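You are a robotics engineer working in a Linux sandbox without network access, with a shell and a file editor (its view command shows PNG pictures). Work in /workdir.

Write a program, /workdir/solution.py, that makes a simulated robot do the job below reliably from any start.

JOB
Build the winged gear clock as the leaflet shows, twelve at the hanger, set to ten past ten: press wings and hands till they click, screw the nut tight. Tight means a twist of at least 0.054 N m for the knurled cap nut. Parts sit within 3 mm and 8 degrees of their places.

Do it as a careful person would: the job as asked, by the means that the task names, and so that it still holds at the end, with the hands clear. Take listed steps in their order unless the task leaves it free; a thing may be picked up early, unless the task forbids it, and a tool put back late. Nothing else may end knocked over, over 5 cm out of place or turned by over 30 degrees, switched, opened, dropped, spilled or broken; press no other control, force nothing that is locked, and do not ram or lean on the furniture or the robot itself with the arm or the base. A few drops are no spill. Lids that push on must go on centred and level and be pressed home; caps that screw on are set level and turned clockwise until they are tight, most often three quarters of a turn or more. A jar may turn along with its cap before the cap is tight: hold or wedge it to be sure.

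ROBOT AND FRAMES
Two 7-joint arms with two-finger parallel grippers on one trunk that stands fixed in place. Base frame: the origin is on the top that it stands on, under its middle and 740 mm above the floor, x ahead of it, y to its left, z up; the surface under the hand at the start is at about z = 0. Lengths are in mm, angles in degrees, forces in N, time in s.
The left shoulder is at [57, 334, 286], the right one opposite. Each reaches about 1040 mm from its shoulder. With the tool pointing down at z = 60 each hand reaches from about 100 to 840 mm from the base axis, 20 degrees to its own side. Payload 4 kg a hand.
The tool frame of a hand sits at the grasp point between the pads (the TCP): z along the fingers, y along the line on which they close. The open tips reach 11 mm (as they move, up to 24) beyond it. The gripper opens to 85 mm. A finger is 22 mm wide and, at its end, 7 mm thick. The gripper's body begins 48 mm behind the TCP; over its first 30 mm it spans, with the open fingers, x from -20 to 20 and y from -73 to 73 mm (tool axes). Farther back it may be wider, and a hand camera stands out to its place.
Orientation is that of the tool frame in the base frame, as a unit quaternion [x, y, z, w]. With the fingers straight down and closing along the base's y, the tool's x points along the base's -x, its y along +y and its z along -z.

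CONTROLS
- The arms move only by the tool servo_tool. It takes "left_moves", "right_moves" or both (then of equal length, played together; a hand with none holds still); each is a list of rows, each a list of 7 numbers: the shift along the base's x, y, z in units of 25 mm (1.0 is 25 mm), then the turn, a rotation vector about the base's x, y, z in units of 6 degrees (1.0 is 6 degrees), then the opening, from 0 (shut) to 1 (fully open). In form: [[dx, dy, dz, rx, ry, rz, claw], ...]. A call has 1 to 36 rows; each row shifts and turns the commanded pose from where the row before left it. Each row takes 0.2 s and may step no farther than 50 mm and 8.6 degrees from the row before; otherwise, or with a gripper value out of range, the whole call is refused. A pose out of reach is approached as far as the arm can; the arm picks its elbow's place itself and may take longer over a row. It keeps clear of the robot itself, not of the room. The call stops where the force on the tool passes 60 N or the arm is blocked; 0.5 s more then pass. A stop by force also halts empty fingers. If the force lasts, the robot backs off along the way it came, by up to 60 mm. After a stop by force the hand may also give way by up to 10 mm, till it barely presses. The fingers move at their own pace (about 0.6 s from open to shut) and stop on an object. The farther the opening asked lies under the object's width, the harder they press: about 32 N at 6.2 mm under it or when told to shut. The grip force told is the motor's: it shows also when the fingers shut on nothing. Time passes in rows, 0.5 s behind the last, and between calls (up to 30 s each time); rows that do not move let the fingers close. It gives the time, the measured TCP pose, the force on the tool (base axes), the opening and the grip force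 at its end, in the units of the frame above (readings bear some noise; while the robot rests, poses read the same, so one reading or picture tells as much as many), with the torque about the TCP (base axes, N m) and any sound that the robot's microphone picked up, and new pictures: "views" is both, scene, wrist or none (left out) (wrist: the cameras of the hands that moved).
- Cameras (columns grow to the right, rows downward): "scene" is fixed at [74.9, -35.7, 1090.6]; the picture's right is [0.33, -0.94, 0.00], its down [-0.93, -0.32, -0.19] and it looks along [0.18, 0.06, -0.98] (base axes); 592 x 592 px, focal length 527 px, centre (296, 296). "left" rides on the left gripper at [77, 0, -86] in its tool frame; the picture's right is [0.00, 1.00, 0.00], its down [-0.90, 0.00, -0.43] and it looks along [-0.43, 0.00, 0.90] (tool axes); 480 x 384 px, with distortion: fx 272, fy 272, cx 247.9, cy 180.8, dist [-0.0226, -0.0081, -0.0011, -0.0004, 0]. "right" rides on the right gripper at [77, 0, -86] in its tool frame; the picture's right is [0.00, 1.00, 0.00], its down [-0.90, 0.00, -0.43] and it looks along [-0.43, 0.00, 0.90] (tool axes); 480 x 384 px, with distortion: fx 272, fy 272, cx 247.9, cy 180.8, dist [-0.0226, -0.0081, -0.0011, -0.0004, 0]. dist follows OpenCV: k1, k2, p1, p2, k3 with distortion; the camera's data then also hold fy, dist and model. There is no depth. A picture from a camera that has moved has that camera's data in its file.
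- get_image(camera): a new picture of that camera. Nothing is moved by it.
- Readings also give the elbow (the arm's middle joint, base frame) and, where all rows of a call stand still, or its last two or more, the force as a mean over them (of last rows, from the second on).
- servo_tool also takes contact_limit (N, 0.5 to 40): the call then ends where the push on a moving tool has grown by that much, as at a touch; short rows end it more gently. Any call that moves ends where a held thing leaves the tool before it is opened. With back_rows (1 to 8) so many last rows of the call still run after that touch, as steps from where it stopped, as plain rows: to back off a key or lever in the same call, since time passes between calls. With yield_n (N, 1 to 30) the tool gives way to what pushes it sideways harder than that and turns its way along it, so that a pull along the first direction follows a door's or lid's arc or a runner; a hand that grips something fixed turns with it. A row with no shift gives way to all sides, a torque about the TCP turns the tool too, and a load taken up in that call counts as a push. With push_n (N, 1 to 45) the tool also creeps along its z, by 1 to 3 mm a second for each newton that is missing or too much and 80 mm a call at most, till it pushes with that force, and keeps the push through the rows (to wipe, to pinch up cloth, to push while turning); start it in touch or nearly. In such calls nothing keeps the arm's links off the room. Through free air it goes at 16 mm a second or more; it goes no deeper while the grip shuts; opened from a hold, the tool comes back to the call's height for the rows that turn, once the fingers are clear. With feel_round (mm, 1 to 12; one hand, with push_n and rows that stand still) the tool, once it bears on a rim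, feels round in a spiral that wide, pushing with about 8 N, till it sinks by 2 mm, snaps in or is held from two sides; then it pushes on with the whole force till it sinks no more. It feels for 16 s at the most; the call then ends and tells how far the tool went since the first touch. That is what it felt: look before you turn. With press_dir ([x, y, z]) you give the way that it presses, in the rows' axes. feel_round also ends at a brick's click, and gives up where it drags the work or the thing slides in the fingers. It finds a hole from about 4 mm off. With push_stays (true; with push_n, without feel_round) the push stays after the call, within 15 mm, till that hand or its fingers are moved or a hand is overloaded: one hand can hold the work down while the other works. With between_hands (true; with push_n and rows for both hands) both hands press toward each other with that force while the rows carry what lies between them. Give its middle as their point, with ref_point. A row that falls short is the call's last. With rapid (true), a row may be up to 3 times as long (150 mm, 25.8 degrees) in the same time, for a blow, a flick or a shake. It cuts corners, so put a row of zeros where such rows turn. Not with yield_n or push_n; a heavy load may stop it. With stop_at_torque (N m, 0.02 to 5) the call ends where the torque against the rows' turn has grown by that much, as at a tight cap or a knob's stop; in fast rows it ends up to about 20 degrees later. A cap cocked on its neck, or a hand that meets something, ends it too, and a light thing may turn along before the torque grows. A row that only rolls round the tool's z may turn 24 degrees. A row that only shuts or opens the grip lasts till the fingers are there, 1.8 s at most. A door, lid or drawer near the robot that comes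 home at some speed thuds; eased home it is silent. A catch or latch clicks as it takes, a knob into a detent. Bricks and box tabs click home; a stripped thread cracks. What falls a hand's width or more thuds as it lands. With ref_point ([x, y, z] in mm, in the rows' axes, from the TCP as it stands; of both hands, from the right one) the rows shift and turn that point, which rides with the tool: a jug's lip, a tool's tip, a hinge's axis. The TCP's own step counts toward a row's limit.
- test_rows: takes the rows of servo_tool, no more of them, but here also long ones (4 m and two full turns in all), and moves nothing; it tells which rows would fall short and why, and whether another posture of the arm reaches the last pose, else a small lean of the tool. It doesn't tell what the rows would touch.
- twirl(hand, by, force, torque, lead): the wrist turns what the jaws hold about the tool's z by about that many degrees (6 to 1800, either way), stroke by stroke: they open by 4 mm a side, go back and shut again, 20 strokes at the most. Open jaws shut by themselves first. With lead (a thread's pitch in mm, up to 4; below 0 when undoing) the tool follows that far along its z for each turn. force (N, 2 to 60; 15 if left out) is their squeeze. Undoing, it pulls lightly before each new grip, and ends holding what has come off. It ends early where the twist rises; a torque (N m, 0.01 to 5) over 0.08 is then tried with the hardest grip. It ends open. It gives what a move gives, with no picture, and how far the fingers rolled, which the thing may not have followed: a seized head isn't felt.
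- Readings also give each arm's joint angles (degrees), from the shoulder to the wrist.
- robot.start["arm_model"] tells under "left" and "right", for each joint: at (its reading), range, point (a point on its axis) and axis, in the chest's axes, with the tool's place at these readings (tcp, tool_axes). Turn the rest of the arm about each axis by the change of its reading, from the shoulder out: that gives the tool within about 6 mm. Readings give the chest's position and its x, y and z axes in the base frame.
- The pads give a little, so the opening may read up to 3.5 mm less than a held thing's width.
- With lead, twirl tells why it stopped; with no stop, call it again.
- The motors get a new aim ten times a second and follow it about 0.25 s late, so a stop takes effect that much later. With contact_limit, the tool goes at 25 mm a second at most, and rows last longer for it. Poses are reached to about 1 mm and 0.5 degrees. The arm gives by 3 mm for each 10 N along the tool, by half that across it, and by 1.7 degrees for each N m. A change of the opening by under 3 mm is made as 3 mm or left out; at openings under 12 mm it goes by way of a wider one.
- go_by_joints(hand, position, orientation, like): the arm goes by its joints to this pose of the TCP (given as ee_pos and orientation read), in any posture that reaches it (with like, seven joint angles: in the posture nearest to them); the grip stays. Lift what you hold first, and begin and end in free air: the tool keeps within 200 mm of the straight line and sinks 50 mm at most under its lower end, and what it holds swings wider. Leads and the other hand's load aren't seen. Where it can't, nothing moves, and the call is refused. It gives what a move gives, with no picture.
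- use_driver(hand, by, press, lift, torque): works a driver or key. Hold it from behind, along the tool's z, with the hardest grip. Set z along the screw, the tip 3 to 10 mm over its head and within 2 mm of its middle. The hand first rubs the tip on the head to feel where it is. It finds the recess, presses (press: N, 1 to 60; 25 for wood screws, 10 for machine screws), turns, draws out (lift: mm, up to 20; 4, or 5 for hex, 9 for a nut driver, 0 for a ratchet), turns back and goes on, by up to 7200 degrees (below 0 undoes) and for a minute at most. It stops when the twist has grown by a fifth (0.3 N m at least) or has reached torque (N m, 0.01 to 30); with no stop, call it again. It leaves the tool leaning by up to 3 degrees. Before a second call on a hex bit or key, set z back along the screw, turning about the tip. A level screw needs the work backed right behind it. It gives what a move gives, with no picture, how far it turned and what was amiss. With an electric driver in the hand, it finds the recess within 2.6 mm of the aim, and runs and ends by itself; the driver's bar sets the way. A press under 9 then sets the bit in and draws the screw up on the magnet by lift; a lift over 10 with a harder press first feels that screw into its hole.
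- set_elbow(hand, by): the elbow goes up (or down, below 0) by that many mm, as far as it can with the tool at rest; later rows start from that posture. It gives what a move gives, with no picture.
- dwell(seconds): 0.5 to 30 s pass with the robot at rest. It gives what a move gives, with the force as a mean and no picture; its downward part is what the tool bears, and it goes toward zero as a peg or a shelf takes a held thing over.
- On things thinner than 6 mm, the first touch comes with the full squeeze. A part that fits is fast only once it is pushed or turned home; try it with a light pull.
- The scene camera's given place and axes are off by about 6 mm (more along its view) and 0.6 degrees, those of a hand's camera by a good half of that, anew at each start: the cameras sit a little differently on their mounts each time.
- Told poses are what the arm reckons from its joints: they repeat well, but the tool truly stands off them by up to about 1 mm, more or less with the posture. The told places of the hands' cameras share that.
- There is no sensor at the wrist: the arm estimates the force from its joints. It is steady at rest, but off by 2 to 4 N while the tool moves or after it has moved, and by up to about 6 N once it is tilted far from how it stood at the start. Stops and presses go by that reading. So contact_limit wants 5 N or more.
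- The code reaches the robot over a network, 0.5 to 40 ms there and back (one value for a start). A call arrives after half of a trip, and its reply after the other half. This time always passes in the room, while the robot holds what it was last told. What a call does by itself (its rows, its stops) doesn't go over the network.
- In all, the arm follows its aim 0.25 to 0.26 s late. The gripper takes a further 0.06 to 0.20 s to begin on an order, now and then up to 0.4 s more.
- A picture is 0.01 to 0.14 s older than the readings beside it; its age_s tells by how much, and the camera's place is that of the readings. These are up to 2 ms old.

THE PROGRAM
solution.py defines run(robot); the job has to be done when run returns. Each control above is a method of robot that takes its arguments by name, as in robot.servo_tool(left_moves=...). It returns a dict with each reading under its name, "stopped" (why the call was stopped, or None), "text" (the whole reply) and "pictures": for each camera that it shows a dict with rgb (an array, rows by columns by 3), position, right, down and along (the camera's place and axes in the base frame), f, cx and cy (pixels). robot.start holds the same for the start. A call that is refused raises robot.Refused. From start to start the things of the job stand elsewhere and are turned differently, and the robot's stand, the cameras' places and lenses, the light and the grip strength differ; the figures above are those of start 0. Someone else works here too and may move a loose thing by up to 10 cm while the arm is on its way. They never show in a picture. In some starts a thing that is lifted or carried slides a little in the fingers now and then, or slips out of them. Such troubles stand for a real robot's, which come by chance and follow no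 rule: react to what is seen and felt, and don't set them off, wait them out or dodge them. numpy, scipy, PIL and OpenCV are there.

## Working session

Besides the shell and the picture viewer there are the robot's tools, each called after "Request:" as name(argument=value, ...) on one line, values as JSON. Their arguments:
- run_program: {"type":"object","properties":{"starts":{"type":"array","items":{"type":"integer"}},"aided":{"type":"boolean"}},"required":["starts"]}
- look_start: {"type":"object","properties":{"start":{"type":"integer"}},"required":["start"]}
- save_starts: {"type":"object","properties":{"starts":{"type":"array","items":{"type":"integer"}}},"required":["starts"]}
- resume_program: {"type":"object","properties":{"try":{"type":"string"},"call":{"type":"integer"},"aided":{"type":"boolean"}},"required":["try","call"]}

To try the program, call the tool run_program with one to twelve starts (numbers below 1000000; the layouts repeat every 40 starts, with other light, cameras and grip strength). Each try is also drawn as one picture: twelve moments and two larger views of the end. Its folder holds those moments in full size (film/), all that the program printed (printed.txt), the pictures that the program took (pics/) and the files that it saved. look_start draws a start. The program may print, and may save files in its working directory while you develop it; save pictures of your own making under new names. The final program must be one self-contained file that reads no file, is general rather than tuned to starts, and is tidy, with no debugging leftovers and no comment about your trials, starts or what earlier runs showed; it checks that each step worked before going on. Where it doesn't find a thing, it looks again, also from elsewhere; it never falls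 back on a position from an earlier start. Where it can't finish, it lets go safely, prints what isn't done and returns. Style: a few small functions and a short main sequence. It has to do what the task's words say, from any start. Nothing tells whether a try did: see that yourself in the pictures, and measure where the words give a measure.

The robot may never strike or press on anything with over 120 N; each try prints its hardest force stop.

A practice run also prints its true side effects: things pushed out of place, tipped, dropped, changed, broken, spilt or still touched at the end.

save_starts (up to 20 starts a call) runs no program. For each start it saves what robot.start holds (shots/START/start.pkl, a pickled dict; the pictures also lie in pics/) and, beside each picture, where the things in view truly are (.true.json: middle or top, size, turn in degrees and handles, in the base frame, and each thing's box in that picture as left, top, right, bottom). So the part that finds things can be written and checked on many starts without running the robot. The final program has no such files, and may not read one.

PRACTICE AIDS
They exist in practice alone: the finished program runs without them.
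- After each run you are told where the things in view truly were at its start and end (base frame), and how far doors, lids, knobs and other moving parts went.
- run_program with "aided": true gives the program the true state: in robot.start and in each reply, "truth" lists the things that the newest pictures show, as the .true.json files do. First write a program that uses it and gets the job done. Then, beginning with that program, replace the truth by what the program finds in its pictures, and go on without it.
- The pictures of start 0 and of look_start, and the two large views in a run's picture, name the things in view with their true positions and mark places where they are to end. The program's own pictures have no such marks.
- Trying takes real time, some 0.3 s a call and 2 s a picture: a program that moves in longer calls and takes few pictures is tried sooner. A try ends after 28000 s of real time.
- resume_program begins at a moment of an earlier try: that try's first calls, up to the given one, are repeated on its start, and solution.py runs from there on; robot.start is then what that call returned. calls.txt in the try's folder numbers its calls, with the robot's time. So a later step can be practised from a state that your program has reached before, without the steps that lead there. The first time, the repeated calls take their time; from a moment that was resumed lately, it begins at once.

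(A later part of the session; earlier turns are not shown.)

```bash
cd /workdir; cat src/d_arm.py src/e_plan.py
```

```text
# ---------------------------------------------------------------- arms

UPPER_ARM, FOREARM, HAND, JAWS = 420.8, 314.4, 309.5, 85.0
CARRY_CLEARANCE, SWING_HEIGHT = 80, 140
FINGER_TIPS = combinations((-11, 11), (-50, 50), 24).T
CAMERA = frame((77, 0, -86), (0, -25.5, 0)) @ spin(90)


class Setback(Exception):
    """A step did not work; it may be tried again."""


class Arm:
    """One arm, kept in the posture with the elbow up, so that it stays off the walls."""

    def __init__(self, robot, side):
        self.robot, self.side = robot, side
        self.sign = 1 if side == "left" else -1
        self.shoulder = np.add(robot.start["chest position"], robot.start["arm_model"][side]["point"][0]) + 128.3 * UP
        self.mount = np.eye(4)
        self.opening, self.sounds, self.load = JAWS, "", FINGER_TIPS
        self.read(robot.start)
        self.aim = self.pose
        self.park = self.outward(0, 330, 480) if side == "left" else self.outward(-70, 300, 400)

    def read(self, reply):
        self.pose = frame(reply[self.side + "_ee_pos"],
                          Rotation.from_quat(reply[self.side + "_orientation"]).as_rotvec(degrees=True))
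        self.width, self.joints = reply[self.side + "_gripper_width"], reply[self.side + "_joint angles"]
        self.sounds += str(reply.get("heard") or "")
        return reply

    @property
    def holding(self):
        return self.load is not FINGER_TIPS

    def view(self):
        reply = self.robot.get_image(camera=self.side)
        self.sounds += str(reply.get("heard") or "")
        return View(reply["pictures"][self.side], self)

    def posture(self, pose):
        """The joint angles, near enough, that bring the tool to the pose, and the wrist's distance."""
        wrist = origin(pose) - HAND * pose[..., :3, 2] - self.shoulder
        span, bearing = length(wrist), np.degrees(np.arctan2(wrist[..., 1], wrist[..., 0]))

        def corner(a, b, c):
            return np.degrees(np.arccos(np.clip((a * a + b * b - c * c) / (2 * a * b), -1, 1)))

        lift = np.degrees(np.arccos(wrist[..., 2] / span)) - corner(UPPER_ARM, span, FOREARM)
        elbow = 180 - corner(UPPER_ARM, FOREARM, span)
        local = spin(-bearing) @ pose
        bend = np.degrees(np.arctan2(local[..., 0, 2], local[..., 2, 2])) % 360 - lift - elbow
        roll = 180 - yaw_of(local @ DOWN) % 360
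        return np.stack([-self.sign * bearing, lift, 0 * lift, elbow, 0 * lift, bend, self.sign * roll], -1), span

    def strain(self, pose):
        """How awkward the pose is for the arm; infinite where it is out of reach."""
        joints, span = self.posture(pose)
        bearing = np.radians(-self.sign * joints[..., 0])
        aside = np.degrees(np.abs(pose[..., 1, 2] * np.cos(bearing) - pose[..., 0, 2] * np.sin(bearing)))
        bend, roll = np.abs(joints[..., 5]), np.abs(joints[..., 6]) + aside * 30 / (np.abs(joints[..., 5]) + 20)
        fine = (span > 254) & (span < 722) & (bend < 110) & (roll < 155) & (np.abs(joints[..., 0]) < 115)
        return np.where(fine, (roll / 155) ** 4 + (aside / 30) ** 2 + np.exp((254 - span) / 15)
                        + np.exp((span - 722) / 25), np.inf)

    def rows(self, poses):
        """Rows that lead from the present aim through the poses."""
        rows, last = [], self.aim
        for pose in poses:
            shift, turn = origin(pose) - origin(last), turn_of(pose @ inv(last))
            count = int(max(length(shift) / 45, length(turn) / 8.4)) + 1
            rows += [np.r_[shift / count / 25, turn / count / 6, self.opening / JAWS].tolist()] * count
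            last = pose
        return rows

    def move(self, *poses, opening=None, **options):
        """Leads the tool through the poses; tells whether nothing stopped it."""
        self.opening = self.opening if opening is None else float(np.clip(opening, 0, JAWS))
        rows = self.rows(poses or [self.aim])
        self.aim = poses[-1] if poses else self.aim
        for start in range(0, len(rows), 36):
            reply = self.read(self.robot.servo_tool(**{self.side + "_moves": rows[start:start + 36]}, **options))
            if reply["stopped"] or "push_n" in options:
                self.aim = self.pose
                break
        return not reply["stopped"]

    def rise(self, by):
        return self.move(moved(self.aim, by * UP))

    def reach(self, goal, opening=None):
        """Moves straight to the goal through free air, and makes sure that it gets there."""
        for _ in range(3):
            if not self.move(goal, goal, opening=opening):
                break
            if length(origin(self.pose) - origin(goal)) < 2.5 and length(turn_of(self.pose @ inv(goal))) < 2:
                return
            self.aim = self.pose
        raise Setback("the arm stopped on its way")

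    def feel(self, goal, limit=6):
        """Moves straight to the goal, but stops at a touch; returns how far short of the goal that was."""
        way = unit(origin(goal) - origin(self.aim))
        if self.move(goal, contact_limit=limit):
            return 0
        short = (origin(goal) - origin(self.pose)) @ way
        self.aim = moved(goal, -short * way)
        return short

    def push(self, force):
        self.move(*[self.aim] * 6, push_n=force, press_dir=[0, 0, -1])

    def swing(self, goal):
        """Goes by the joints to the goal, in the elbow-up posture."""
        self.read(self.robot.go_by_joints(hand=self.side, position=origin(goal).tolist(),
                                          orientation=Rotation.from_matrix(goal[:3, :3]).as_quat().tolist(),
                                          like=self.posture(goal)[0].tolist()))
        self.aim = self.pose
        if length(origin(self.pose) - origin(goal)) > 10:
            raise Setback("the arm stopped on its way")

    def route(self, start, goal, stride):
        """Poses on the straight way to the goal, bent round the shoulder, that unwind the wrist evenly."""
        ends = start, goal
        rolls = [self.sign * self.posture(pose)[0][6] for pose in ends]
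        leans = [lean_of(pose @ DOWN) for pose in ends]
        count = int(max(length(origin(goal) - origin(start)), 2 * abs(rolls[1] - rolls[0])) / stride) + 1
        poses = []
        for share in np.arange(1, count) / count:
            def between(a, b):
                return a + share * (b - a)

            pose = frame(between(*map(origin, ends)), between(*leans))
            wrist = origin(pose) + HAND * pose[:3, 2] - self.shoulder
            out = np.sqrt(max(0, 258 ** 2 - wrist[2] ** 2)) - length(wrist[:2])
            pose = moved(pose, unit(wrist * [1, 1, 0]) * max(0, out))
            poses.append(pose @ spin(np.degrees(np.arctan2(wrist[1], wrist[0])) + 180 - between(*rolls)) @ DOWN)
        return poses + [goal]

    def aloft(self, pose):
        """The pose, raised till the fingers and what they hold pass over everything."""
        lack = CARRY_CLEARANCE - apply(pose, self.load)[:, 2].min() if self.holding else SWING_HEIGHT - pose[2, 3]
        return moved(pose, max(0, lack) * UP)

    def travel(self, goal, opening=None):
        """Up, across, and down to the goal. A load goes straight and low; the empty hand goes by the joints."""
        start, over = self.aloft(self.aim), self.aloft(goal)
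        if self.holding:
            if not self.move(start, start, *map(self.aloft, self.route(start, over, 130))):
                raise Setback("the arm stopped on its way")
            if abs(self.joints[2]) > 20:
                self.read(self.robot.set_elbow(hand=self.side, by=150))
        else:
            if start[2, 3] > self.aim[2, 3] + 3:
                self.move(start)
            for pose in self.route(start, over, 350):
                self.swing(self.aloft(pose))
        self.reach(goal, opening)

    def twirl(self, by, torque):
        """Screws on what lies between the fingers; tells whether the twist rose to the torque."""
        reply = self.read(self.robot.twirl(hand=self.side, by=by, force=15, torque=torque, lead=0.8))
        self.aim, self.opening = self.pose, self.width
        return "rose" in str(reply["stopped"])

    def outward(self, bearing, reach, height):
        """The pose with the fingers down and the wrist unwound, at a bearing from the shoulder."""
        return frame(np.r_[self.shoulder[:2] + polar(reach, bearing), height]) @ spin(bearing + 180) @ DOWN


# ---------------------------------------------------------------- choosing poses

CAMERA_AND_WRIST = np.array([[(20, -25, -130), (105, 25, -68)], [(-45, -45, -360), (45, 45, -78)]])
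PLAY = 10


def skin(boxes, margin):
    """Points on the boxes, grown by the margin, and by more the farther they are from the finger tips."""
    clouds = []
    for low, high in boxes:
        back = (boxes[0, 1, 2] - high[2]) / 20
        grow = margin * np.array([1 + back, 1 + back, back])
        low, high = low - grow, high + grow
        points = combinations(*(np.linspace(a, b, int(7 * (b - a) / max(high - low)) + 2) for a, b in zip(low, high))).T
        clouds.append(points[((points == low) | (points == high)).any(1)])
    return np.float32(np.vstack(clouds))


class Room:
    """The room that a hand needs while its fingers go from one opening to the other."""

    def __init__(self, opening, shut):
        boxes = np.vstack([gripper_boxes(opening, shut), CAMERA_AND_WRIST])
        self.tips = combinations((-12, 12), (-opening / 2 - 8, opening / 2 + 8), finger_drop(shut)).T
        self.tight, self.wide = skin(boxes, 1.2), skin(boxes, 3.5)

    def crowding(self, poses, relief):
        """A cost for coming near to things; infinite where the hand would touch one."""
        tight, wide = (relief.gap(apply(np.float32(poses), cloud)).min(-1) for cloud in (self.tight, self.wide))
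        return np.where(tight > 1, 0.5 * (2.2 - tight).clip(0) + 0.7 * (wide < 0), np.inf)


def cheapest(rough, rest):
    """The least of the rough costs plus the rest, which takes long to work out, and its index."""
    order, best = np.argsort(rough)[:np.isfinite(rough).sum()], (np.inf, 0)
    for start in range(0, min(len(order), 12000), 100):
        some = order[start:start + 100]
        if rough[some[0]] + 0.2 > best[0]:
            break
        best = min(best, *zip(rough[some] + rest(some), some))
    return best


def lean_in(grasps):
    """By how much the tool is turned from the part's axis, about the line on which the fingers close."""
    return np.degrees(np.arctan2(grasps[..., 2, 0], -grasps[..., 2, 2]))


@functools.cache
def list_grasps(part, handle):
    """Tool poses in the part's frame that pinch its handle and clear the rest of it, and a cost for each."""
    drop = finger_drop(handle.width)
    leans = np.array([0, 8, 16, 24, 36, 50, 65, 80, 95, 105, 115, 125, 135, 145, 170])
    lean, shift, depth = combinations(np.r_[leans, -leans[1:]], (0, 4, -4, 6, -6, 8, -8, 11, -11), np.arange(-2, 7.5))
    pinches = spin(lean, 1) @ DOWN @ frame(np.c_[shift, 0 * shift, depth - drop])
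    line = apply(inv(pinches), np.outer(np.arange(0.25, handle.height, 0.5) - handle.height / 2, UP))
    held = ((np.abs(line[..., 0]) < 10) & (line[..., 2] < drop - 1)).sum(1) / 2
    costs = 7 / (held + 0.1) + np.abs(shift) / 12 + (handle is not part.hub) * (7 - depth) / 2
    grasps = (handle.frames[:, None] @ pinches[held > 2]).reshape(-1, 4, 4)
    costs = np.add.outer(handle.costs, costs[held > 2]).ravel()
    fingers, gaps = skin(gripper_boxes(handle.width + PLAY, handle.width + 2), 1), -np.inf
    for held_up in frame((400, 0, 300), [(0, 0, 0), (180, 0, 0)]):
        own = Relief([apply(held_up, part.points[length(part.points[:, :2]) > handle.radius])])
        gaps = np.maximum(gaps, np.concatenate([own.gap(apply(np.float32(held_up @ some), fingers[fingers[:, 2] > 10])).min(1)
                                                for some in np.array_split(grasps, 50)]))
    return grasps[gaps > 1], (costs + 0.5 * (2.2 - gaps).clip(0))[gaps > 1]


def seat_poses(plaque, part, grasps):
    """Tool poses that put the part on its seat, for each grasp, and their costs."""
    lean = np.abs(lean_in(grasps))
    allowed = (lean < 5) & (length(origin(grasps)[:, :2]) < 3.5) if part.kind == "nut" else lean < 30
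    seats = plaque.pose @ part.seat @ spin(np.arange(part.symmetry) * 360 / part.symmetry)
    return seats[:, None] @ grasps, np.where(allowed & (part.handle is part.hub), lean / 15, np.inf)


def stand_poses(spots, part, grasps, lean):
    """Tool poses that set the part down on the spots, as upright as the tool may lean, and their costs."""
    tools = spin(lean_in(grasps).clip(-lean, 64), 1) @ DOWN
    poses = tools @ inv(grasps)
    lowest = apply(poses, part.corners)[..., 2].min(1)
    floor = np.minimum(lowest, apply(tools, [(x, 0, finger_drop(part.handle.width)) for x in (-13, 13)])[..., 2].min(1) - 1.6)
    tools = moved(tools, -np.c_[apply(poses, [part.middle])[:, 0, :2], floor])
    places = frame(spots)[:, None] @ spin(np.arange(0, 360, 45))
    return places.reshape(-1, 1, 4, 4) @ tools, (tilt_of(poses) / 25) ** 2 + 6 * (tilt_of(poses) > 77) + (lowest - floor) / 4
```

```bash
cd /workdir; cat src/f_bench.py; cat hooks.py; cat cond.sh; cat t44.py
```

```text
# ---------------------------------------------------------------- the bench

class Bench:
    """The arms, what they have seen of the things before them, and where they can go."""

    def __init__(self, robot):
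        self.robot, self.arms = robot, [Arm(robot, "left"), Arm(robot, "right")]
        self.parts = make_parts()
        self.ring = next(part for part in self.parts if part.kind == "ring")
        self.plaque, self.leaflet, self.boards = make_plaque(self.parts), make_leaflet(), [make_board(), make_board()]

    def things(self, *but):
        return [thing for thing in (self.plaque, self.leaflet, *self.boards, *self.parts)
                if thing.pose is not None and thing not in but]

    def loose(self):
        return [part for part in self.parts if not part.seated]

    def missing(self):
        return [part for part in self.parts if part.pose is None]

    def relief(self, *but):
        disc = grid(70, 70, 2)[length(grid(70, 70, 2)) < 70]
        robot = [raised(disc + at, 500) for at in [(0, 0)] + [arm.shoulder[:2] for arm in self.arms]]
        return Relief([apply(thing.pose, thing.top) for thing in self.things(*but)] + robot)

    def other(self, arm):
        return self.arms[arm is self.arms[0]]

    def use(self, arm):
        """Makes way for the arm."""
        other, self.arm = self.other(arm), arm
        if length(origin(other.aim) - origin(other.park)) > 10:
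            other.travel(other.park)
        return arm

    def hush(self):
        for arm in self.arms:
            arm.sounds = ""

    def clicked(self):
        return any("snap" in arm.sounds for arm in self.arms)

    def let_go(self, part):
        """Lowers what the hand still holds till it touches, opens the hand and lifts it clear."""
        arm = self.arm
        arm.aim = arm.pose
        if arm.holding and arm.width > 5:
            arm.feel(moved(arm.aim, -apply(arm.aim, arm.load)[:, 2].min() * UP))
        arm.move(opening=max(arm.width, part.handle.width + PLAY))
        arm.load = FINGER_TIPS
        arm.move(arm.aloft(arm.aim))

    def stand_back(self):
        for arm in self.arm, self.other(self.arm):
            with contextlib.suppress(Setback, self.robot.Refused):
                arm.travel(arm.park)

    def awkwardness(self, arm, poses):
        """A cost for tool poses that strain the arm, slant, or come near the other hand or the wall."""
        wrist = origin(poses) - HAND * poses[..., :3, 2]
        wall = max(self.arms[0].shoulder[1] + 95, *(board.pose[1, 3] + 260 for board in self.boards))
        cost = arm.strain(poses) + (tilt_of(poses @ DOWN) / 30) ** 2
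        cost += (np.maximum(wrist[..., 1] + 50, poses[..., 1, 3] + 100) - wall).clip(0) / 8
        return np.where(length((wrist - origin(self.other(arm).park))[..., :2]) > 170, cost, np.inf)

    def hindrance(self, arm, poses, room, relief):
        """A cost for tool poses near things; infinite where the way up from them is out of reach."""
        way_up = moved(poses, np.multiply.outer(np.outer((0.5, 1), (SWING_HEIGHT - poses[:, 2, 3]).clip(0)), UP))
        return np.where(np.isfinite(arm.strain(way_up)).all(0), room.crowding(poses, relief), np.inf)

    def best_pose(self, poses, costs, room, arms=None, but=()):
        """The arm, and the one of the tool poses, that cost least."""
        relief, choices = self.relief(*but), []
        for arm in arms or self.arms:
            rough = costs + self.awkwardness(arm, poses) + 0.5 * (arm is not self.arm) + RANDOM.uniform(0, 0.1, len(poses))
            choices.append((*cheapest(rough, lambda some: self.hindrance(arm, poses[some], room, relief)), arm))
        cost, index, arm = min(choices, key=first)
        if cost == np.inf:
            raise Setback("the place is out of reach")
        return self.use(arm), poses[index]

    # ------------------------------------------------------------ looking

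    def look(self, target, distance, count=2, arm=None, along=None):
        """Views of the target by one arm, each from another side; the first looks along that direction, if it can."""
        yaw, pitch, roll, farther = combinations(range(0, 360, 15), (0, 12, -12, 24, -24), (0, 15, -15, 28, -28), (1, 1.2, 1.5))
        poses = spin(yaw) @ spin(pitch, 1) @ spin(roll, 0) @ DOWN
        sights = (poses @ CAMERA)[:, :3, 2]
        poses = moved(poses, target - (distance * farther)[:, None] * sights - origin(poses @ CAMERA))
        costs = (np.abs(pitch) + np.abs(roll)) / 20 + 6 * (farther - 1) + 20 * (poses[:, 2, 3] < 70)
        wish, views = 0 if along is None else 6 * (1 - sights @ along), []
        for _ in range(count):
            arm, pose = self.best_pose(poses, costs + wish, Room(JAWS + 20, JAWS - 20), arm and [arm])
            arm.travel(pose, None if arm.holding else JAWS)
            views.append(arm.view())
            costs, wish = costs + 10 * ramp(sights @ views[-1].pose[:3, 2], 0.87, 0.95), 0
        return views

    def prepare(self):
        """Brings the arms into their posture, adjusts the cameras and finds all things."""
        for arm in self.arms:
            arm.move(moved(arm.aim, (min(0, 380 - arm.aim[0, 3]), 0, 400 - arm.aim[2, 3])))
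        for arm in reversed(self.arms):
            arm.swing(arm.park)
        views = self.survey()
        for arm in reversed(self.arms):
            views += self.adjust(arm)
        self.sift(views, [np.zeros(3)])

    def sweep(self, shift):
        """Views of the whole table from high up."""
        views = []
        for arm, (outer, inner) in zip(self.arms, ((330, 40), (-560, -260))):
            for x, y, pitch in (310, outer, 0), (440, outer, 12), (440, inner, 12), (310, inner, 0):
                self.use(arm).travel(frame((x, y + shift, 260)) @ spin(180) @ spin(pitch, 1) @ DOWN)
                views.append(arm.view())
        return views

    def survey(self):
        """Finds the plaque, the boards and the leaflet, and returns the views."""
        views = []
        for shift in 0, -80:
            views += self.sweep(shift)
            self.plaque.pose, score = find_plaque(self.plaque, views, (100, -420), (500, 320))
            scores, seeds = [score], strewn((200, -700, 0, 60), (450, 600, 0, 120), 60000)
            for thing in self.boards:
                thing.pose, score = search(thing, views, seeds, FLAT * 4, 2)
                scores, seeds = scores + [score], seeds[length(origin(seeds) - origin(thing.pose)) > 250]
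            seeds = strewn((500, -450, 0, -110), (720, 350, 0, -70), 40000)
            self.leaflet.pose, score = search(self.leaflet, views, seeds, FLAT * 4, 2)
            if min(scores + [score]) > 0.25:
                return views
        raise Setback("the plaque, the boards and the leaflet are not all in sight")

    def adjust(self, arm):
        """Learns how the arm's camera sits, and returns the views that this took."""
        for _ in range(3):
            arm.mount = np.eye(4)
            views = self.look(origin(self.plaque.pose) + 20 * UP, 215, 4, arm)
            self.plaque.pose, _ = find_plaque(self.plaque, views[-2:], *self.around_plaque())
            calibrate(arm, self.plaque, views)
            if min(match(self.plaque.edges, self.plaque.pose[None], [view])[0] for view in views) > 0.35:
                return views
        raise Setback("the camera could not be adjusted")

    def around_plaque(self):
        return origin(self.plaque.pose)[:2] - 130, origin(self.plaque.pose)[:2] + 130

    def see_plaque(self, views):
        """Follows the plaque and what is on it in the views, or else from higher up; tells whether the views showed it."""
        plaque, last = self.plaque, self.plaque.pose
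        plaque.edges = np.vstack([plaque_edges()] + [placed(part.edges[::3], inv(last) @ part.pose) if part.seated else part.socket
                                                     for part in self.parts])
        pose, score = track_plaque(plaque, [view.without(set(self.loose()) - set(self.missing())) for view in views])
        stayed = found = score > 0.2 and length(origin(pose - last)) < 7 and abs(yaw_of(inv(last) @ pose)) < 5
        for distance in 260, 350:
            if not found:
                pose, score = find_plaque(plaque, self.look(origin(last), distance, 2, self.arm), *self.around_plaque())
                found = score > 0.22
        if not found:
            raise Setback("the plaque is not in sight")
        plaque.pose = pose
        for part in self.parts:
            if part.seated:
                part.pose = pose @ inv(last) @ part.pose
        return stayed

    def recognise(self, views, spot):
        """Works out which small parts lie at the spot, and how."""
        support, sightings = self.relief(self.leaflet, *self.loose()), []
        for part in self.loose():
            if part.colour:
                here = part.pose is not None and length((part.place - spot)[:2]) < part.size + 5
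                pose, score = fit_lying(part, views, part.place if here else spot, support)
                part.pose = None if here else part.pose
                score -= 0.05 * sum(length(apply(pose, [part.middle])[0] - miss) < 8 for miss in part.misses)
                if (part.pose is None or score > part.score - 0.05) and is_whole(part, pose, views):
                    sightings.append((score + 0.05 * (part.pose is None), score, part, pose))
        for _, score, part, pose in sorted(sightings, key=first, reverse=True):
            taken = cKDTree(np.vstack([apply(other.pose, other.points) for other in self.things(part)]) * (1, 1, 0.5))
            shared = (taken.query(apply(pose, part.points) * (1, 1, 0.5))[0] < 4).mean()
            if score > (0.12 if part.handled else 0.18) + 0.15 * shared:
                part.pose, part.score = pose, score

    def see_ring(self, views, low, high):
        views = [view.without(self.things(self.ring)) for view in views]
        pose, score = fit_ring(self.ring, views, strewn((*low, 0, 0), (*high, 20, 360), 16000))
        self.ring.pose = pose if score > 0.24 else None

    def sift(self, views, tried):
        """Takes a close look at what the views show besides the known things, until no part is missing."""
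        low, high = (100, min(board.pose[1, 3] for board in self.boards) - 220), (600, 700)
        if self.ring.pose is None:
            self.see_ring(views, low, high)
        for _ in range(4 + 2 * len(self.missing())):
            spots = np.vstack([view.without(self.things()).spots() for view in views])
            spots = spots[((spots[:, :2] > low) & (spots[:, :2] < high)).all(1)]
            spots[:, 3] -= 0.1 * ramp(spots[:, 0], 480, 540) + 0.2 * (cKDTree(tried).query(spots[:, :3])[0] < 20)
            if not any(part.colour for part in self.missing()) or spots[:, 3].max(initial=0) < 0.26:
                return
            tried.append(spots[spots[:, 3].argmax(), :3])
            try:
                self.recognise(self.look(tried[-1], 175), tried[-1])
            except Setback:
                continue

    def hunt(self, part, near):
        """Looks for a missing part near a place first, and then all over the table."""
        tried, part.handled = [np.zeros(3)], True
        ys = [board.pose[1, 3] for board in self.boards]
        places = [near, *(board.place for board in self.boards), self.plaque.place]
        for place in places + list(combinations((230, 430), np.linspace(min(ys) - 80, max(ys) + 80, 5), 0).T):
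            if part.pose is None:
                with contextlib.suppress(Setback):
                    self.sift(self.look(place * (1, 1, 0), 270), tried)
        return part.pose is not None

    def confirm(self, part, arm):
        """Looks closely at where the part was last seen, also from low down if it may have tipped; returns the views."""
        place, tipped = part.place, 45 < tilt_of(part.pose) < 150
        views = self.look(place, 175 if part.colour else 250, 2, arm)
        for way in (1, -1) if part.colour and (tipped or part.handled) else ():
            views += self.look(place, 160, 1, self.arm, unit(way * part.pose[:3, 2 * tipped] - UP))
        if part is self.ring:
            self.see_ring(views, place[:2] - 30, place[:2] + 30)
        else:
            self.recognise(views, place)
        if part.pose is None:
            part.misses.append(place)
            self.hunt(part, place)
            raise Setback("it lay elsewhere")
        return views

    def misfit(self, part, views):
        """The part's pose in the frame of its seat, or None if it does not show there."""
        seat = self.plaque.pose @ part.seat
        if part is self.ring:
            pose, score = fit_ring(part, views, seat @ strewn((-3, -3, 0, 0), (3, 3, 2, 360), 2000))
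        else:
            seeds = seat @ strewn((-2, -2, -5 * (part.kind == "nut"), 0), (2, 2, 3, 360), 8000)
            pose, score = search(part, views, seeds, FREE * 0.7, 1, part.colour)
        return inv(seat) @ pose if score > 0.15 and is_whole(part, pose, views) else None

    # ------------------------------------------------------------ planning

    def free_spots(self, part):
        """A few level, empty spots between the boards; best those that both arms reach."""
        relief, box = self.relief(part), np.ones((2 * int(max(part.size + 8, 32)),) * 2)
        ys = sorted(board.pose[1, 3] for board in self.boards)
        spots = combinations(np.arange(180, 460, 10), np.arange(ys[0], ys[1], 10), 0).T
        high, low = (extreme(relief.heights, box)[relief.cells(spots)] for extreme in (cv2.dilate, cv2.erode))
        spots[:, 2] = high
        costs = high - low + high / 20 + length(spots - (330, 0, 0)) / 200 + RANDOM.uniform(0, 0.2, len(spots))
        for arm in self.arms:
            costs += 4 * ramp(np.abs(length(spots[:, :2] - arm.shoulder[:2]) - 480), 140, 260)
        chosen = []
        for _ in range(3):
            chosen.append(spots[costs.argmin()])
            costs += 100 * (length(spots - chosen[-1]) < 60)
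        return np.array(chosen)

    def best_move(self, part, arm, grasps, costs, to_seat, held=False):
        """The cheapest way to take the part and put it on its seat or on a free spot: cost, grasp and the part's last pose."""
        room, relief = Room(part.handle.width + PLAY, part.handle.width + 2), self.relief(part)

        def rough(poses):
            clear = relief.gap(apply(poses, room.tips)).min(-1) > 1
            return np.where(clear & (poses[..., 2, 2] < -0.4), self.awkwardness(arm, poses), np.inf)

        def rest(some):
            picking = 0 if held else self.hindrance(arm, part.pose @ grasps[some % len(grasps)], room, relief)
            return picking + self.hindrance(arm, ends[some], room, relief)

        if not held:
            costs = costs + rough(part.pose @ grasps) + RANDOM.uniform(0, 0.2, len(grasps))
            best = np.argsort(costs)[:5000]
            grasps, costs = grasps[best], costs[best]
        if to_seat:
            ends, tolls = seat_poses(self.plaque, part, grasps)
        else:
            ends, tolls = stand_poses(self.free_spots(part), part, grasps, 60 if part.kind == "wing" else 41)
        totals, ends = (costs + tolls + rough(ends)).ravel(), ends.reshape(-1, 4, 4)
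        cost, index = cheapest(totals, rest)
        grasp = grasps[index % len(grasps)]
        return cost, grasp, ends[index] @ inv(grasp)

    def plan(self, part):
        """The arm (None if neither can), the grasp, and the part's pose on the plaque (None if it must be set down first)."""
        part.handle, best = part.rim if tilt_of(part.pose) > 100 else part.hub, (np.inf, None, None, None)
        for to_seat, toll in (True, 0), (False, 7):
            for arm in self.arm, self.other(self.arm):
                if best[0] > toll + 2:
                    cost, grasp, end = self.best_move(part, arm, *list_grasps(part, part.handle), to_seat)
                    move = cost + toll + 0.7 * (arm is not self.arm), arm, grasp, inv(self.plaque.pose) @ end if to_seat else None
                    best = min(best, move, key=first)
        return best[1:]


# ================================================================ practice logging
import pickle, time, traceback, types
np.set_printoptions(precision=1, suppress=True, linewidth=200)
NAME={'brass gear':'large brass gear','black gear':'small black gear','cap nut':'knurled cap nut'}
OFF={'left wing':(25,-17),'right wing':(-25,-17),'hour hand':(0,-18.5),'minute hand':(0,-29.5)}
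LOG=[]; TRUTH={}; STATE=types.SimpleNamespace(tag='',t=0,calls=0,bench=None,depth=0,drift=0)
import builtins
def note(*a):
    with open('log.txt','a') as f: builtins.print(*a,file=f)
def say(*a): note('%4d %5.0f'%(STATE.calls,STATE.t),' '*STATE.depth,*a)
def print(*a): note(*a); builtins.print(*a)
def perr(p,P):
    t=TRUTH.get(NAME.get(p.name,p.name)); o=OFF.get(p.name,(0,0))
    if t is None or P is None: return ''
    return 'err %s t%.0f/%d y%.0f'%(apply(P,[[-o[0],-o[1],p.hub.height/2]])[0]-t['centre'],tilt_of(P),t['tilt'],wrap(yaw_of(P)-t['yaw'],360/p.symmetry)*(t['tilt']<60 and 'cap' not in p.name))
class Spy:
    def __init__(self,robot): self.r=robot; self.start=robot.start; self.Refused=robot.Refused
    def __getattr__(self,name):
        def call(**k):
            STATE.calls+=1
            if STATE.t>3600 or time.time()-STATE.t0>4500: raise TimeoutError
            try: r=getattr(self.r,name)(**k)
            except self.Refused as e: say('REFUSED',name,str(e)[:200]); raise
            STATE.t=r.get('time_s',STATE.t)
            if name=='get_image':
                TRUTH.update({t['name']:t for t in r.get('truth',[])}); B=STATE.bench; A=B.arms[k['camera']=='right']
                pic=dict(r['pictures'][A.side]); pic['rgb']=cv2.imencode('.png',pic['rgb'])[1]
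                LOG.append(dict(name=STATE.tag,side=A.side,pic=pic,pose=A.pose,width=A.width,truth=r.get('truth',[]),call=STATE.calls,
                                poses={t.name:t.pose for t in B.things()},seated=[p.name for p in B.parts if p.seated]))
            if r.get('heard'): say('HEARD',r['heard'])
            if r.get('stopped') and 'as was asked' not in r['stopped'] and name!='twirl' and 'feel_round' not in k: say('STOPPED',name,r['stopped'][:160])
            if name=='twirl': say('twirl',r['stopped'],[l for l in r['text'].split('\n') if l.startswith(('fingers','strokes'))],r[k['hand']+'_ee_pos'])
            return r
        return call
def wrapf(owner,name,before=None,after=None):
    g=globals(); old=g[name] if owner is None else getattr(owner,name)
    def new(*a,**k):
        tag=STATE.tag
        if before: STATE.tag=tag+'/'+name; m=before(*a,**k); say(name,m) if m is not None else 0; STATE.depth+=1
        try: r=old(*a,**k)
        finally:
            if before: STATE.tag=tag; STATE.depth-=1
        if after: m=after(r,*a,**k); say(name,'#%d'%(len(LOG)-1),m) if m is not None else 0
        return r
    if owner is None: g[name]=new
    else: setattr(owner,name,new)
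def _init(r,b,robot): STATE.bench=b
wrapf(Bench,'__init__',None,_init)
def _inst(b,p): STATE.tag=p.name; return '=========== '+p.name
wrapf(None,'install',_inst)
for n in ('take','put_on','set_down','press','screw','turn_true','drag'): wrapf(None,n,lambda *a:'')
for n in ('line_up','inspect'): wrapf(None,n,lambda *a:None)
wrapf(Bench,'hunt',lambda b,p,n:'%s near %s'%(p.name,n))
wrapf(Bench,'confirm',lambda *a:None,lambda r,b,p,a:'%s %.2f %s tilt %.0f %s'%(b.arm.side,p.score,p.place,tilt_of(p.pose),perr(p,p.pose)))
wrapf(Bench,'adjust',lambda *a:None,lambda r,b,a:'%s %s %s %s'%(a.side,origin(a.mount),turn_of(a.mount).round(2),[round(float(match(b.plaque.edges,b.plaque.pose[None],[v])[0]),2) for v in r]))
wrapf(Bench,'plan',None,lambda r,b,p:'NONE' if r[0] is None else '%s lean %.0f hub %s %s'%(r[0].side,lean_in(r[1]),origin(inv(r[1])@frame((0,0,p.hub.height/2))),'seat' if r[2] is not None else 'STAGE'))
_fl=fit_lying; FL=[]
def fit_lying(p,V,spot,sup,*o):
    r=_fl(p,V,spot,sup,*o)
    if r[1]>.12: FL.append('%s%s %.2f%s'%('^'*len(o),p.name[:5],r[1],'' if is_whole(p,r[0],V) else '-'))
    return r
def _rec(r,b,V,spot): m='%s %s missing %d'%(spot.round(),FL,len(b.missing())); FL.clear(); return m
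wrapf(Bench,'recognise',None,_rec)
_search=search
def search(thing,*a,**k):
    r=_search(thing,*a,**k); STATE.score=r[1]; return r
def _fp(r,b,V):
    t=TRUTH.get('clock plaque'); P=b.plaque.pose
    return '%.2f %s %.1f %s'%(STATE.score,origin(P),yaw_of(P),'' if r else 'MOVED')+(' err %s %.0f'%((apply(P,[[0,9,32]])[0]-t['centre'])[:2],wrap(yaw_of(P)-t['yaw'])) if t else '')
wrapf(Bench,'see_plaque',None,_fp)
def _tr(r,A,goal,*a,**k):
    d=np.array(A.joints)-A.posture(A.pose)[0]; off=length(origin(A.pose)-origin(A.aim)); STATE.drift=max(STATE.drift,abs(A.joints[2]))
    if abs(A.joints[2])>25 or off>2.5: return '%s JOINTS %s off %.1f at %s elbow %s'%(A.side,np.array(A.joints),off,origin(A.pose),A.last[A.side+'_elbow'])
wrapf(Arm,'travel',None,_tr)
wrapf(Bench,'see_ring',None,lambda r,b,*a:'%.2f %s'%(STATE.score,perr(b.ring,b.ring.pose)))
def _fh(r,p,g,v):
    hub=frame(np.r_[unit(origin(g)[:2])*p.band,p.hub.height/2]); d=inv(g)@r[0]; P=v.tool@inv(r[0])
    return '%.2f hub %s turned %s w %.1f | on seat %s %.1f %s'%(r[1],origin(inv(r[0])@hub),turn_of(inv(d)),v.arm.width,origin(inv(STATE.bench.plaque.pose@p.seat)@P),wrap(yaw_of(inv(STATE.bench.plaque.pose@p.seat)@P),360/p.symmetry),perr(p,P))
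wrapf(None,'fit_held',None,_fh)
wrapf(Bench,'misfit',None,lambda r,b,p,V:'%s %.2f %s'%(p.name,STATE.score,'None' if r is None else '%s tilt %.1f yaw %.1f %s'%(origin(r),tilt_of(r),wrap(yaw_of(r),360/p.symmetry),perr(p,b.plaque.pose@p.seat@r))))
def _mv(r,A,*P,**k):
    off=length(origin(A.pose)-origin(A.aim))
    if r and off>2.5 and P and len(P)==2 and P[0] is P[1]: return 'LAG %s %s'%(origin(A.pose)-origin(A.aim),[l[:200] for l in A.last['text'].split('\n') if not l.startswith(('left_','right_','chest','time_s'))])
    if 'feel_round' in k: return 'FEEL %s w %.1f'%([l[:90] for l in A.last['text'].split('\n') if 'first touch' in l or l.startswith('stopped')][:2],A.width)
    if 'contact_limit' in k or 'push_n' in k: return '%s %s off %s F %s'%(k,'' if r else 'touch',origin(A.pose)-origin(P[-1]),np.array(A.last[A.side+'_ft_force']))
    if k.get('opening')==0: return 'shut %.1f'%A.width
def _rd(r,A,reply): A.last=reply
wrapf(Arm,'read',None,_rd); wrapf(Arm,'move',None,_mv)
_prep=Bench.prepare; _stand=stand_poses
def prepare(b):
    global stand_poses
    _prep(b); todo=SABOTAGE.get(STATE.key,())
    def flipped(spots,part,grasps,lean):
        out=[]
        for l in -41,64:
            tools=spin(l+0*lean_in(grasps),1)@DOWN; poses=tools@inv(grasps); low=apply(poses,part.corners)[...,2].min(1)
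            floor=np.minimum(low,apply(tools,[(x,0,finger_drop(part.handle.width)) for x in (-13,13)])[...,2].min(1)-1.6)
            tools=moved(tools,-np.c_[apply(poses,[part.middle])[:,0,:2],floor])
            out.append(((frame(spots)[:,None]@spin(np.arange(0,360,45))).reshape(-1,1,4,4)@tools,((180-tilt_of(poses))/20)**2+(low-floor)/4))
        return np.vstack([o[0] for o in out]),np.vstack([np.broadcast_to(o[1],o[0].shape[:2]) for o in out])
    for i in todo:
        p=b.parts[i]; STATE.tag='sabotage'; say('SABOTAGE',p.name); stand_poses=flipped; plan=b.plan
        def forced(p):
            p.handle=p.hub; r=min(((*b.best_move(p,a,*list_grasps(p,p.hub),False),a) for a in b.arms),key=lambda r:r[0]); return r[3],r[1],None
        b.plan=forced
        try:
            g,_=take(b,p); A=b.arm; A.rise(20); c,_,E=b.best_move(p,A,g[None],0,False,held=True)
            A.travel(moved(E@g,30*UP)); A.feel(moved(E@g,-4*UP)); o=E[:3,2]*(1,1,0); A.move(moved(A.aim,6*o))
            A.move(moved(A.aim,6*o),moved(A.aim,14*o),moved(A.aim,22*o),opening=p.handle.width+PLAY); release(A,p); p.pose=E
            b.plan=plan; stand_poses=_stand; b.confirm(p,A)
        except Setback as e: say('sabotage',e); b.let_go(p)
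        b.plan=plan; stand_poses=_stand
        say('SABOTAGED',p.name,TRUTH.get(NAME.get(p.name,p.name),{}).get('tilt'))
Bench.prepare=prepare
SABOTAGE={}
_run=run
def run(robot):
    t0=STATE.t0=time.time(); STATE.key=int(abs(robot.start['pictures']['scene']['position'][0])*10)
    try: _run(Spy(robot))
    except Exception: traceback.print_exc(file=__import__('sys').stdout)
    pickle.dump(dict(log=LOG,mounts={a.side:a.mount for a in STATE.bench.arms}),open('log.pkl','wb'))
    print('drift',STATE.drift,'pictures',len(LOG),'real %.0f cpu %.0f'%(time.time()-t0,time.process_time()))
#!/bin/bash
# cond.sh RUN : events that are out of the ordinary
grep -v "travel #\|see_plaque #[0-9]* 0\.[1-9][0-9] \[[^M]*$\|fit_held\|  take $\|put_on $\|move #\|recognise\|plan #\|see_ring" /workdir/runs/$1/log.txt | cut -c1-${2:-170}
import pickle,sys,numpy as np
from dev import wrap
want={'hour hand':55,'minute hand':-60,'left wing':0,'right wing':0}
for run in sys.argv[1:]:
    L=pickle.load(open(f'runs/{run}/log.pkl','rb'))['log']; print(run); T={}
    o={k:[] for k in want}
    for i,l in enumerate(L):
        T.update({t['name']:t for t in l['truth']})
        for t in l['truth']:
            n=t['name']
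            if n in want and (l['name'].startswith(n+'/put_on') or n in l['seated']):
                e=int(wrap(t['yaw']-T['clock plaque']['yaw']-want[n])); tag=l['name'].split('/')[-1][:4] if l['name'].startswith(n) else l['name'][:3]+':'
                if l['name'].startswith(n) or not o[n] or abs(e-o[n][-1][1])>1: o[n].append((tag,e,i,t['centre'][2]))
    for n in want: print('  ',n[:6],' '.join('%s%+d'%(a,b) for a,b,i,z in o[n]))
```

```bash
cd /workdir; awk '/=========== cap nut/{f=1} f' runs/019_start73/log.txt | cut -c1-200 | grep -v "travel #\|recognise" | head -150
```

```text
 680  1266  install =========== cap nut
 680  1266   take 
 680  1266    plan #131 right lean -0 hub [ 0.  0. 19.] seat
 689  1282    confirm #133 right 0.57 [ 432.2 -281.9   15.5] tilt 0 err [-0.8 -0.9  0.5] t0/0 y-0
 689  1282    plan #133 right lean -0 hub [ 0. -0. 19.] seat
 695  1290    move #134 {'contact_limit': 8}  off [-0.5 -0.1 -0.7] F [-1.4 -1.1  3.3]
 696  1292    move #134 shut 17.7
 697  1292   put_on 
 700  1298     fit_held #135 0.27 hub [-2.2 -0.3 17.2] turned [-0.2 -0.2  3.6] w 17.7 | on seat [-2.4 -1.8 20.4] -3.7 err [-1.3 -3.  -1.3] t0/0 y-0
 700  1298     see_plaque #135 0.37 [257.1 155.6   0.4] 22.7  err [-1.4 -1.1] 1
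 701  1300     move #135 {'contact_limit': 8}  off [-0.2 -0.  -0.4] F [-0.9 -1.5  0.1]
 702  1300     move #135 {'contact_limit': 8}  off [-0.3 -0.  -0.6] F [ 0.2 -1.5  1.7]
 703  1300     fit_held #136 0.26 hub [-2.1 -0.2 17.6] turned [-0.1  0.7  5.1] w 17.7 | on seat [-0.1  0.2  8.5] -1.7 err [-2.1 -2.4 -2.1] t1/0 y-0
 703  1300     see_plaque #136 0.38 [257.  155.6   0.1] 22.5  err [-1.5 -1.1] 1
 704  1302     move #136 {'contact_limit': 8}  off [-0.5 -0.1 -0.5] F [-0.8 -0.8  1.8]
 705  1302     move #136 {'contact_limit': 8}  off [-0.3 -0.2 -0.5] F [-0.8 -0.8  1.8]
 706  1305    move #136 {'contact_limit': 11}  off [-0.2  0.1  3.1] F [-1.3 -1.   7.5]
 715  1318    see_plaque #138 0.39 [257.3 155.8   0.3] 22.6  err [-1.1 -0.9] 1
 715  1318    misfit #138 cap nut 0.08 None
cap nut: it is not on its seat
 717  1321   take 
 717  1321    plan #138 right lean -0 hub [ 0.  0. 17.] seat
 730  1345    confirm #142 right 0.35 [260.7 205.3  31.3] tilt 89 err [-0.3 -0.7  0.3] t89/86 y-0
 730  1345    plan #142 NONE
 730  1345    drag 
 733  1356     move #142 shut 0.0
 734  1357     move #142 {'contact_limit': 6} touch off [-0.8  0.6  4.3] F [-0.1 -2.7  1.2]
 735  1359     move #142 {'contact_limit': 15}  off [-0.5 -0.6 -0.7] F [-1.  -1.8  1.5]
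cap nut: there was no way to take it
 738  1362   take 
 738  1362    plan #142 right lean -95 hub [ 0.  0. 23.] STAGE
 753  1386    confirm #146 right 0.37 [258.6 204.9  31.9] tilt 90 err [-0.4 -1.1  0.9] t90/90 y0
 753  1386    plan #146 NONE
 753  1386    drag 
 756  1392     move #146 shut 0.0
 757  1394     move #146 {'contact_limit': 6} touch off [0.4 1.  3.5] F [-0.2 -0.7  1.8]
 758  1396     move #146 {'contact_limit': 15}  off [-0.7  0.4 -0.2] F [-0.4 -1.5  0.4]
cap nut: there was no way to take it
 761  1399   take 
 761  1399    plan #146 left lean -95 hub [ 0.  0. 23.] STAGE
 781  1438    confirm #150 left 0.41 [259.  206.5  31.4] tilt 90 err [-0.  -0.5  0.5] t90/90 y0
 781  1438    plan #150 NONE
 781  1438    drag 
 789  1460     move #150 shut 0.0
 790  1461     move #150 {'contact_limit': 6} touch off [0.5 0.5 3.9] F [-1.5 -0.5  1.7]
 791  1463     move #150 {'contact_limit': 15}  off [ 0.2 -0.5 -0.5] F [-1.2 -1.4  0.9]
cap nut: there was no way to take it
 794  1466   take 
 794  1466    plan #150 right lean 95 hub [-4. -0. 23.] STAGE
 809  1493    confirm #154 right 0.38 [258.6 205.7  32.1] tilt 90 err [-0.4 -1.3  1.2] t90/90 y0
 809  1493    plan #154 NONE
 809  1493    drag 
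 812  1501     move #154 shut 0.0
 813  1503     move #154 {'contact_limit': 6} touch off [ 0.5 -0.1  3.3] F [-0.3 -1.8  2.3]
 814  1504     move #154 {'contact_limit': 15}  off [-0.5 -0.4 -0.5] F [ 0.7 -2.3  0.2]
cap nut: there was no way to take it
 817  1507   take 
 817  1507    plan #154 left lean -95 hub [ 0. -0. 23.] STAGE
 837  1548    confirm #158 left 0.44 [259.  207.   31.7] tilt 91 err [ 0.  -1.   0.7] t91/90 y-0
 837  1548    plan #158 right lean 95 hub [-11.  -0.  22.] STAGE
 848  1573    move #159 {'contact_limit': 8}  off [-0.2 -0.6 -0.7] F [ 0.3 -2.2  0.9]
 849  1574    move #159 shut 17.7
 850  1575   set_down 
 854  1585    move #159 {'contact_limit': 6} touch off [ 0.  -1.3  5.8] F [ 3.2 -1.7  1.7]
 858  1590   take 
 858  1590    plan #159 right lean -0 hub [ 0. -0. 22.] seat
 875  1630    confirm #163 right 0.55 [344.6 -14.2   7.7] tilt 0 err [-0.4 -0.2  0.7] t0/0 y-0
 875  1630    plan #163 right lean -0 hub [ 0.  0. 19.] seat
 881  1638    move #164 {'contact_limit': 8}  off [ 0.7  0.5 -0.1] F [-1.1 -0.8  1.7]
 882  1639    move #164 shut 17.7
 883  1640   put_on 
 886  1644     fit_held #165 0.24 hub [-0.2  0.  18.9] turned [-0.   0.1 -5.6] w 17.7 | on seat [ 1.1 -0.2 18.6] 5.9 err [-0.6 -0.   3.9] t0/0 y0
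 886  1644     see_plaque #165 0.35 [257.2 155.7   0.4] 22.6  err [-1.2 -1. ] 1
 887  1645     move #165 {'contact_limit': 8}  off [ 0.9 -0.6 -0.1] F [-0.1 -0.7  0.1]
 888  1647     move #165 {'contact_limit': 8}  off [ 1.1 -0.  -0. ] F [ 0.4 -1.5  1.6]
 889  1647     fit_held #166 0.35 hub [ 0.7 -0.2 19.6] turned [ 0.1  0.9 -3.8] w 17.7 | on seat [1.7 0.3 8.8] -1.6 err [-0.3  0.5  3.1] t1/0 y0
 889  1647     see_plaque #166 0.36 [257.1 155.6   0.4] 22.5  err [-1.3 -1. ] 1
 890  1648     move #166 {'contact_limit': 8}  off [1.3 0.5 0.9] F [ 1.4 -0.3 -0.3]
 891  1648     move #166 {'contact_limit': 8}  off [1.2 0.4 0.6] F [ 1.4 -0.4 -0.4]
 892  1651    move #166 {'contact_limit': 11} touch off [0.8 0.4 6.9] F [-0.9 -2.   0.9]
 893  1653    move #166 {'contact_limit': 11} touch off [0.9 0.1 7.5] F [-0.3 -0.1  0.6]
 894  1655    move #166 {'contact_limit': 11} touch off [-1.1 -0.   7.5] F [-0.2 -1.4  1.3]
 895  1657    move #166 {'contact_limit': 11} touch off [ 1.2 -0.8  4.3] F [-0.5 -1.9  2.9]
 896  1658    move #166 {'contact_limit': 11}  off [0.8 0.2 4.4] F [ 2.1 -3.9  8.3]
 897  1660    move #166 {'contact_limit': 11}  off [0.2 1.2 4.4] F [ 1.7 -2.3  7.9]
 898  1662    move #166 {'contact_limit': 11}  off [-1.1  1.2  4.4] F [-0.9 -2.   8.7]
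 899  1663    move #166 {'contact_limit': 11}  off [-0.5  0.1  4.3] F [-0.6 -3.6  8.7]
 900  1665    move #166 {'contact_limit': 11}  off [-2.9  0.1  4.3] F [-3.9 -5.5  9.9]
 901  1666    move #166 {'contact_limit': 11}  off [-2.1 -1.5  4.3] F [-3.6 -9.1 10.9]
 902  1668    move #166 {'contact_limit': 11}  off [-0.4 -2.2  4.3] F [-1.8 -9.1 11. ]
 903  1670    move #166 {'contact_limit': 11}  off [ 1.3 -1.5  4.3] F [ 1.  -7.8 10. ]
 904  1671    move #166 {'contact_limit': 11}  off [2.  0.2 4.3] F [ 2.7 -3.7  8.5]
 905  1673    move #166 {'contact_limit': 11}  off [1.1 1.6 4.3] F [ 2.  -0.6  7.6]
 906  1674    move #166 {'contact_limit': 11}  off [-1.   1.6  4.3] F [-1.2 -1.8  8.3]
 907  1676    move #166 {'contact_limit': 11}  off [-2.5  0.5  4.3] F [-3.  -3.   9.3]
 910  1678     fit_held #167 0.24 hub [ 0.3 -0.3 19.2] turned [-0.  -0.9 -2.7] w 18.0 | on seat [-0.6  0.8 19. ] 2.5 err [-0.7  0.2  3.4] t1/1 y0
 910  1678     see_plaque #167 0.33 [257.8 154.7   0.3] 22.6  err [-1.7 -1. ] 1
 911  1679     move #167 {'contact_limit': 8}  off [-0.8  0.7  0.1] F [-1.4  0.6 -0.8]
 912  1680     move #167 {'contact_limit': 8}  off [-0.8  0.1  0.3] F [-1.4 -1.2  1.1]
 913  1680     fit_held #168 0.30 hub [ 0.6 -0.2 19.5] turned [ 0.1  1.4 -4.1] w 18.0 | on seat [-0.1  0.8  9.5] 1.4 err [0.2 0.1 2.8] t2/2 y0
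 913  1680     see_plaque #168 0.34 [257.8 154.6   0.3] 22.6  err [-1.7 -1.1] 1
 914  1681     move #168 {'contact_limit': 8}  off [-0.6  0.1  0.1] F [-1.3 -0.8 -0.3]
 915  1682     move #168 {'contact_limit': 8}  off [-0.8 -0.  -0.2] F [-1.3 -0.6 -0.2]
 916  1684    move #168 {'contact_limit': 11}  off [-0.3  0.9  4.3] F [-0.4 -1.8  8.9]
 917  1686    move #168 {'contact_limit': 11}  off [-1.5  0.9  4.3] F [-2.5 -1.1  9. ]
 918  1688    move #168 {'contact_limit': 11}  off [-0.9 -0.2  4.2] F [-1.9 -2.6  8.9]
 919  1689    move #168 {'contact_limit': 11}  off [ 0.3 -0.2  4.2] F [ 0.7 -3.   8.9]
 920  1691    move #168 {'contact_limit': 11}  off [0.6 0.3 4.1] F [ 1.3 -3.2  8.3]
 921  1692    move #168 {'contact_limit': 11}  off [-0.1  1.5  4.1] F [ 1.  -1.7  8.1]
 922  1694    move #168 {'contact_limit': 11}  off [-1.7  1.   4.3] F [-1.7 -0.7  7.7]
 923  1696    move #168 {'contact_limit': 11}  off [-0.9 -0.2  4.3] F [-2.6 -3.9  8.5]
 924  1697    move #168 {'contact_limit': 11}  off [-3.4 -0.1  4.3] F [-4.7 -3.9  8.9]
 925  1699    move #168 {'contact_limit': 11} touch off [-2.7 -1.7  4.2] F [-2.8 -3.   2.4]
 926  1701    move #168 {'contact_limit': 11}  off [1.1 1.4 4.5] F [-4.2 -6.2  8.1]
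 927  1702    move #168 {'contact_limit': 11}  off [2.7 2.2 4.5] F [ 0.2 -5.5  6.2]
 928  1704    move #168 {'contact_limit': 11}  off [2.8 2.4 4.3] F [ 0.8 -2.7  6.1]
 929  1705    move #168 {'contact_limit': 11}  off [1.5 2.9 4.3] F [-1.5 -0.7  6.6]
 930  1707    move #168 {'contact_limit': 11}  off [-0.1  3.5  4.3] F [-3.6 -0.4  7. ]
 931  1709    move #168 {'contact_limit': 11}  off [0.3 1.4 4.2] F [-4.4 -3.9  7.8]
cap nut: it did not go onto its pin
 931  1709   set_down 
 933  1712    move #168 LAG [ 2.2  2.  -0.8] ["right joints allow a turn about the tool's z of: [230.0, -240.0]"]
 935  1715    move #168 {'contact_limit': 6} touch off [0.2 0.4 9. ] F [-1.1 -1.2  1.9]
 939  1719   take 
 939  1719    plan #168 right lean -0 hub [-0.  0. 20.] seat
 955  1744    confirm #172 right 0.53 [340.  -12.8   7.8] tilt 0 err [-1.  -0.8  0.8] t0/0 y0
 955  1744    plan #172 right lean -0 hub [ 0. -0. 19.] seat
 961  1758    move #173 {'contact_limit': 8}  off [-0.1  0.6  0.6] F [-0.1 -1.3  1.8]
 962  1759    move #173 shut 18.0
 963  1760   put_on 
 966  1763     fit_held #174 0.30 hub [ 0.  -0.3 19.4] turned [ 0.1 -0.2 -3.5] w 18.0 | on seat [-0.6  0.6 19.1] 3.5 err [-1.  -1.   1.4] t0/0 y0
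 966  1763     see_plaque #174 0.28 [263.  156.9   0.2] 18.8  err [-0.9 -0.6] 1
 967  1765     move #174 {'contact_limit': 8}  off [-0.6  0.7  0.2] F [-1.5 -1.1  1.5]
 968  1766     move #174 {'contact_limit': 8}  off [ 0.5 -0.   0.6] F [ 0.2 -0.3  1.1]
 969  1766     fit_held #175 0.26 hub [-0.  -0.4 19. ] turned [0.1 0.5 1.5] w 18.0 | on seat [ 0.4 -0.2 10.5] -4.9 err [-0.5 -1.2  1.7] t1/0 y0
 969  1766     see_plaque #175 0.31 [263.1 156.9   0.1] 18.7  err [-0.8 -0.5] 1
 970  1767     move #175 {'contact_limit': 8}  off [ 0.1 -0.6  0.3] F [-0.8 -1.  -0.2]
 971  1768     move #175 {'contact_limit': 8}  off [-0.4  0.4  0.9] F [-0.2 -1.4 -0.1]
 972  1770    move #175 {'contact_limit': 11}  off [-0.1  0.2  3.6] F [-1.7 -1.7  8. ]
 981  1784    see_plaque #177 0.34 [263.4 156.8   0.4] 18.8  err [-0.5 -0.7] 1
 981  1784    misfit #177 cap nut 0.43 [-0.2  0.1  1. ] tilt 0.7 yaw 9.9 err [-0.7 -1.1  1.3] t1/0 y-0
 981  1784    screw 
 984  1789     see_plaque #178 0.30 [263.3 156.6   0.1] 18.8  err [-0.6 -0.8] 1
 986  1792     move #178 {'contact_limit': 8}  off [-0.6  0.4  0. ] F [ 0.9 -0.3  0.4]
 987  1793     move #178 shut 17.7
 988  1795     move #178 {'push_n': 8, 'press_dir': [0, 0, -1]}  off [-0.4  0.2  0.1] F [-0.1 -3.3  7.7]
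 989  1856     twirl None ['fingers rolled: 920.0', 'strokes: 6'] [263.5, 157.7, 87.0]
 990  1927     twirl None ['fingers rolled: 900.0', 'strokes: 6'] [263.6, 158.4, 85.2]
 991  1965     twirl the twist at the wrist rose to the torque asked for ['fingers rolled: 312.0', 'strokes: 4'] [263.6, 157.8, 84.2]
 992  1976     twirl the twist at the wrist rose to the torque asked for ['fingers rolled: 2.0', 'strokes: 2'] [263.8, 157.5, 83.8]
```

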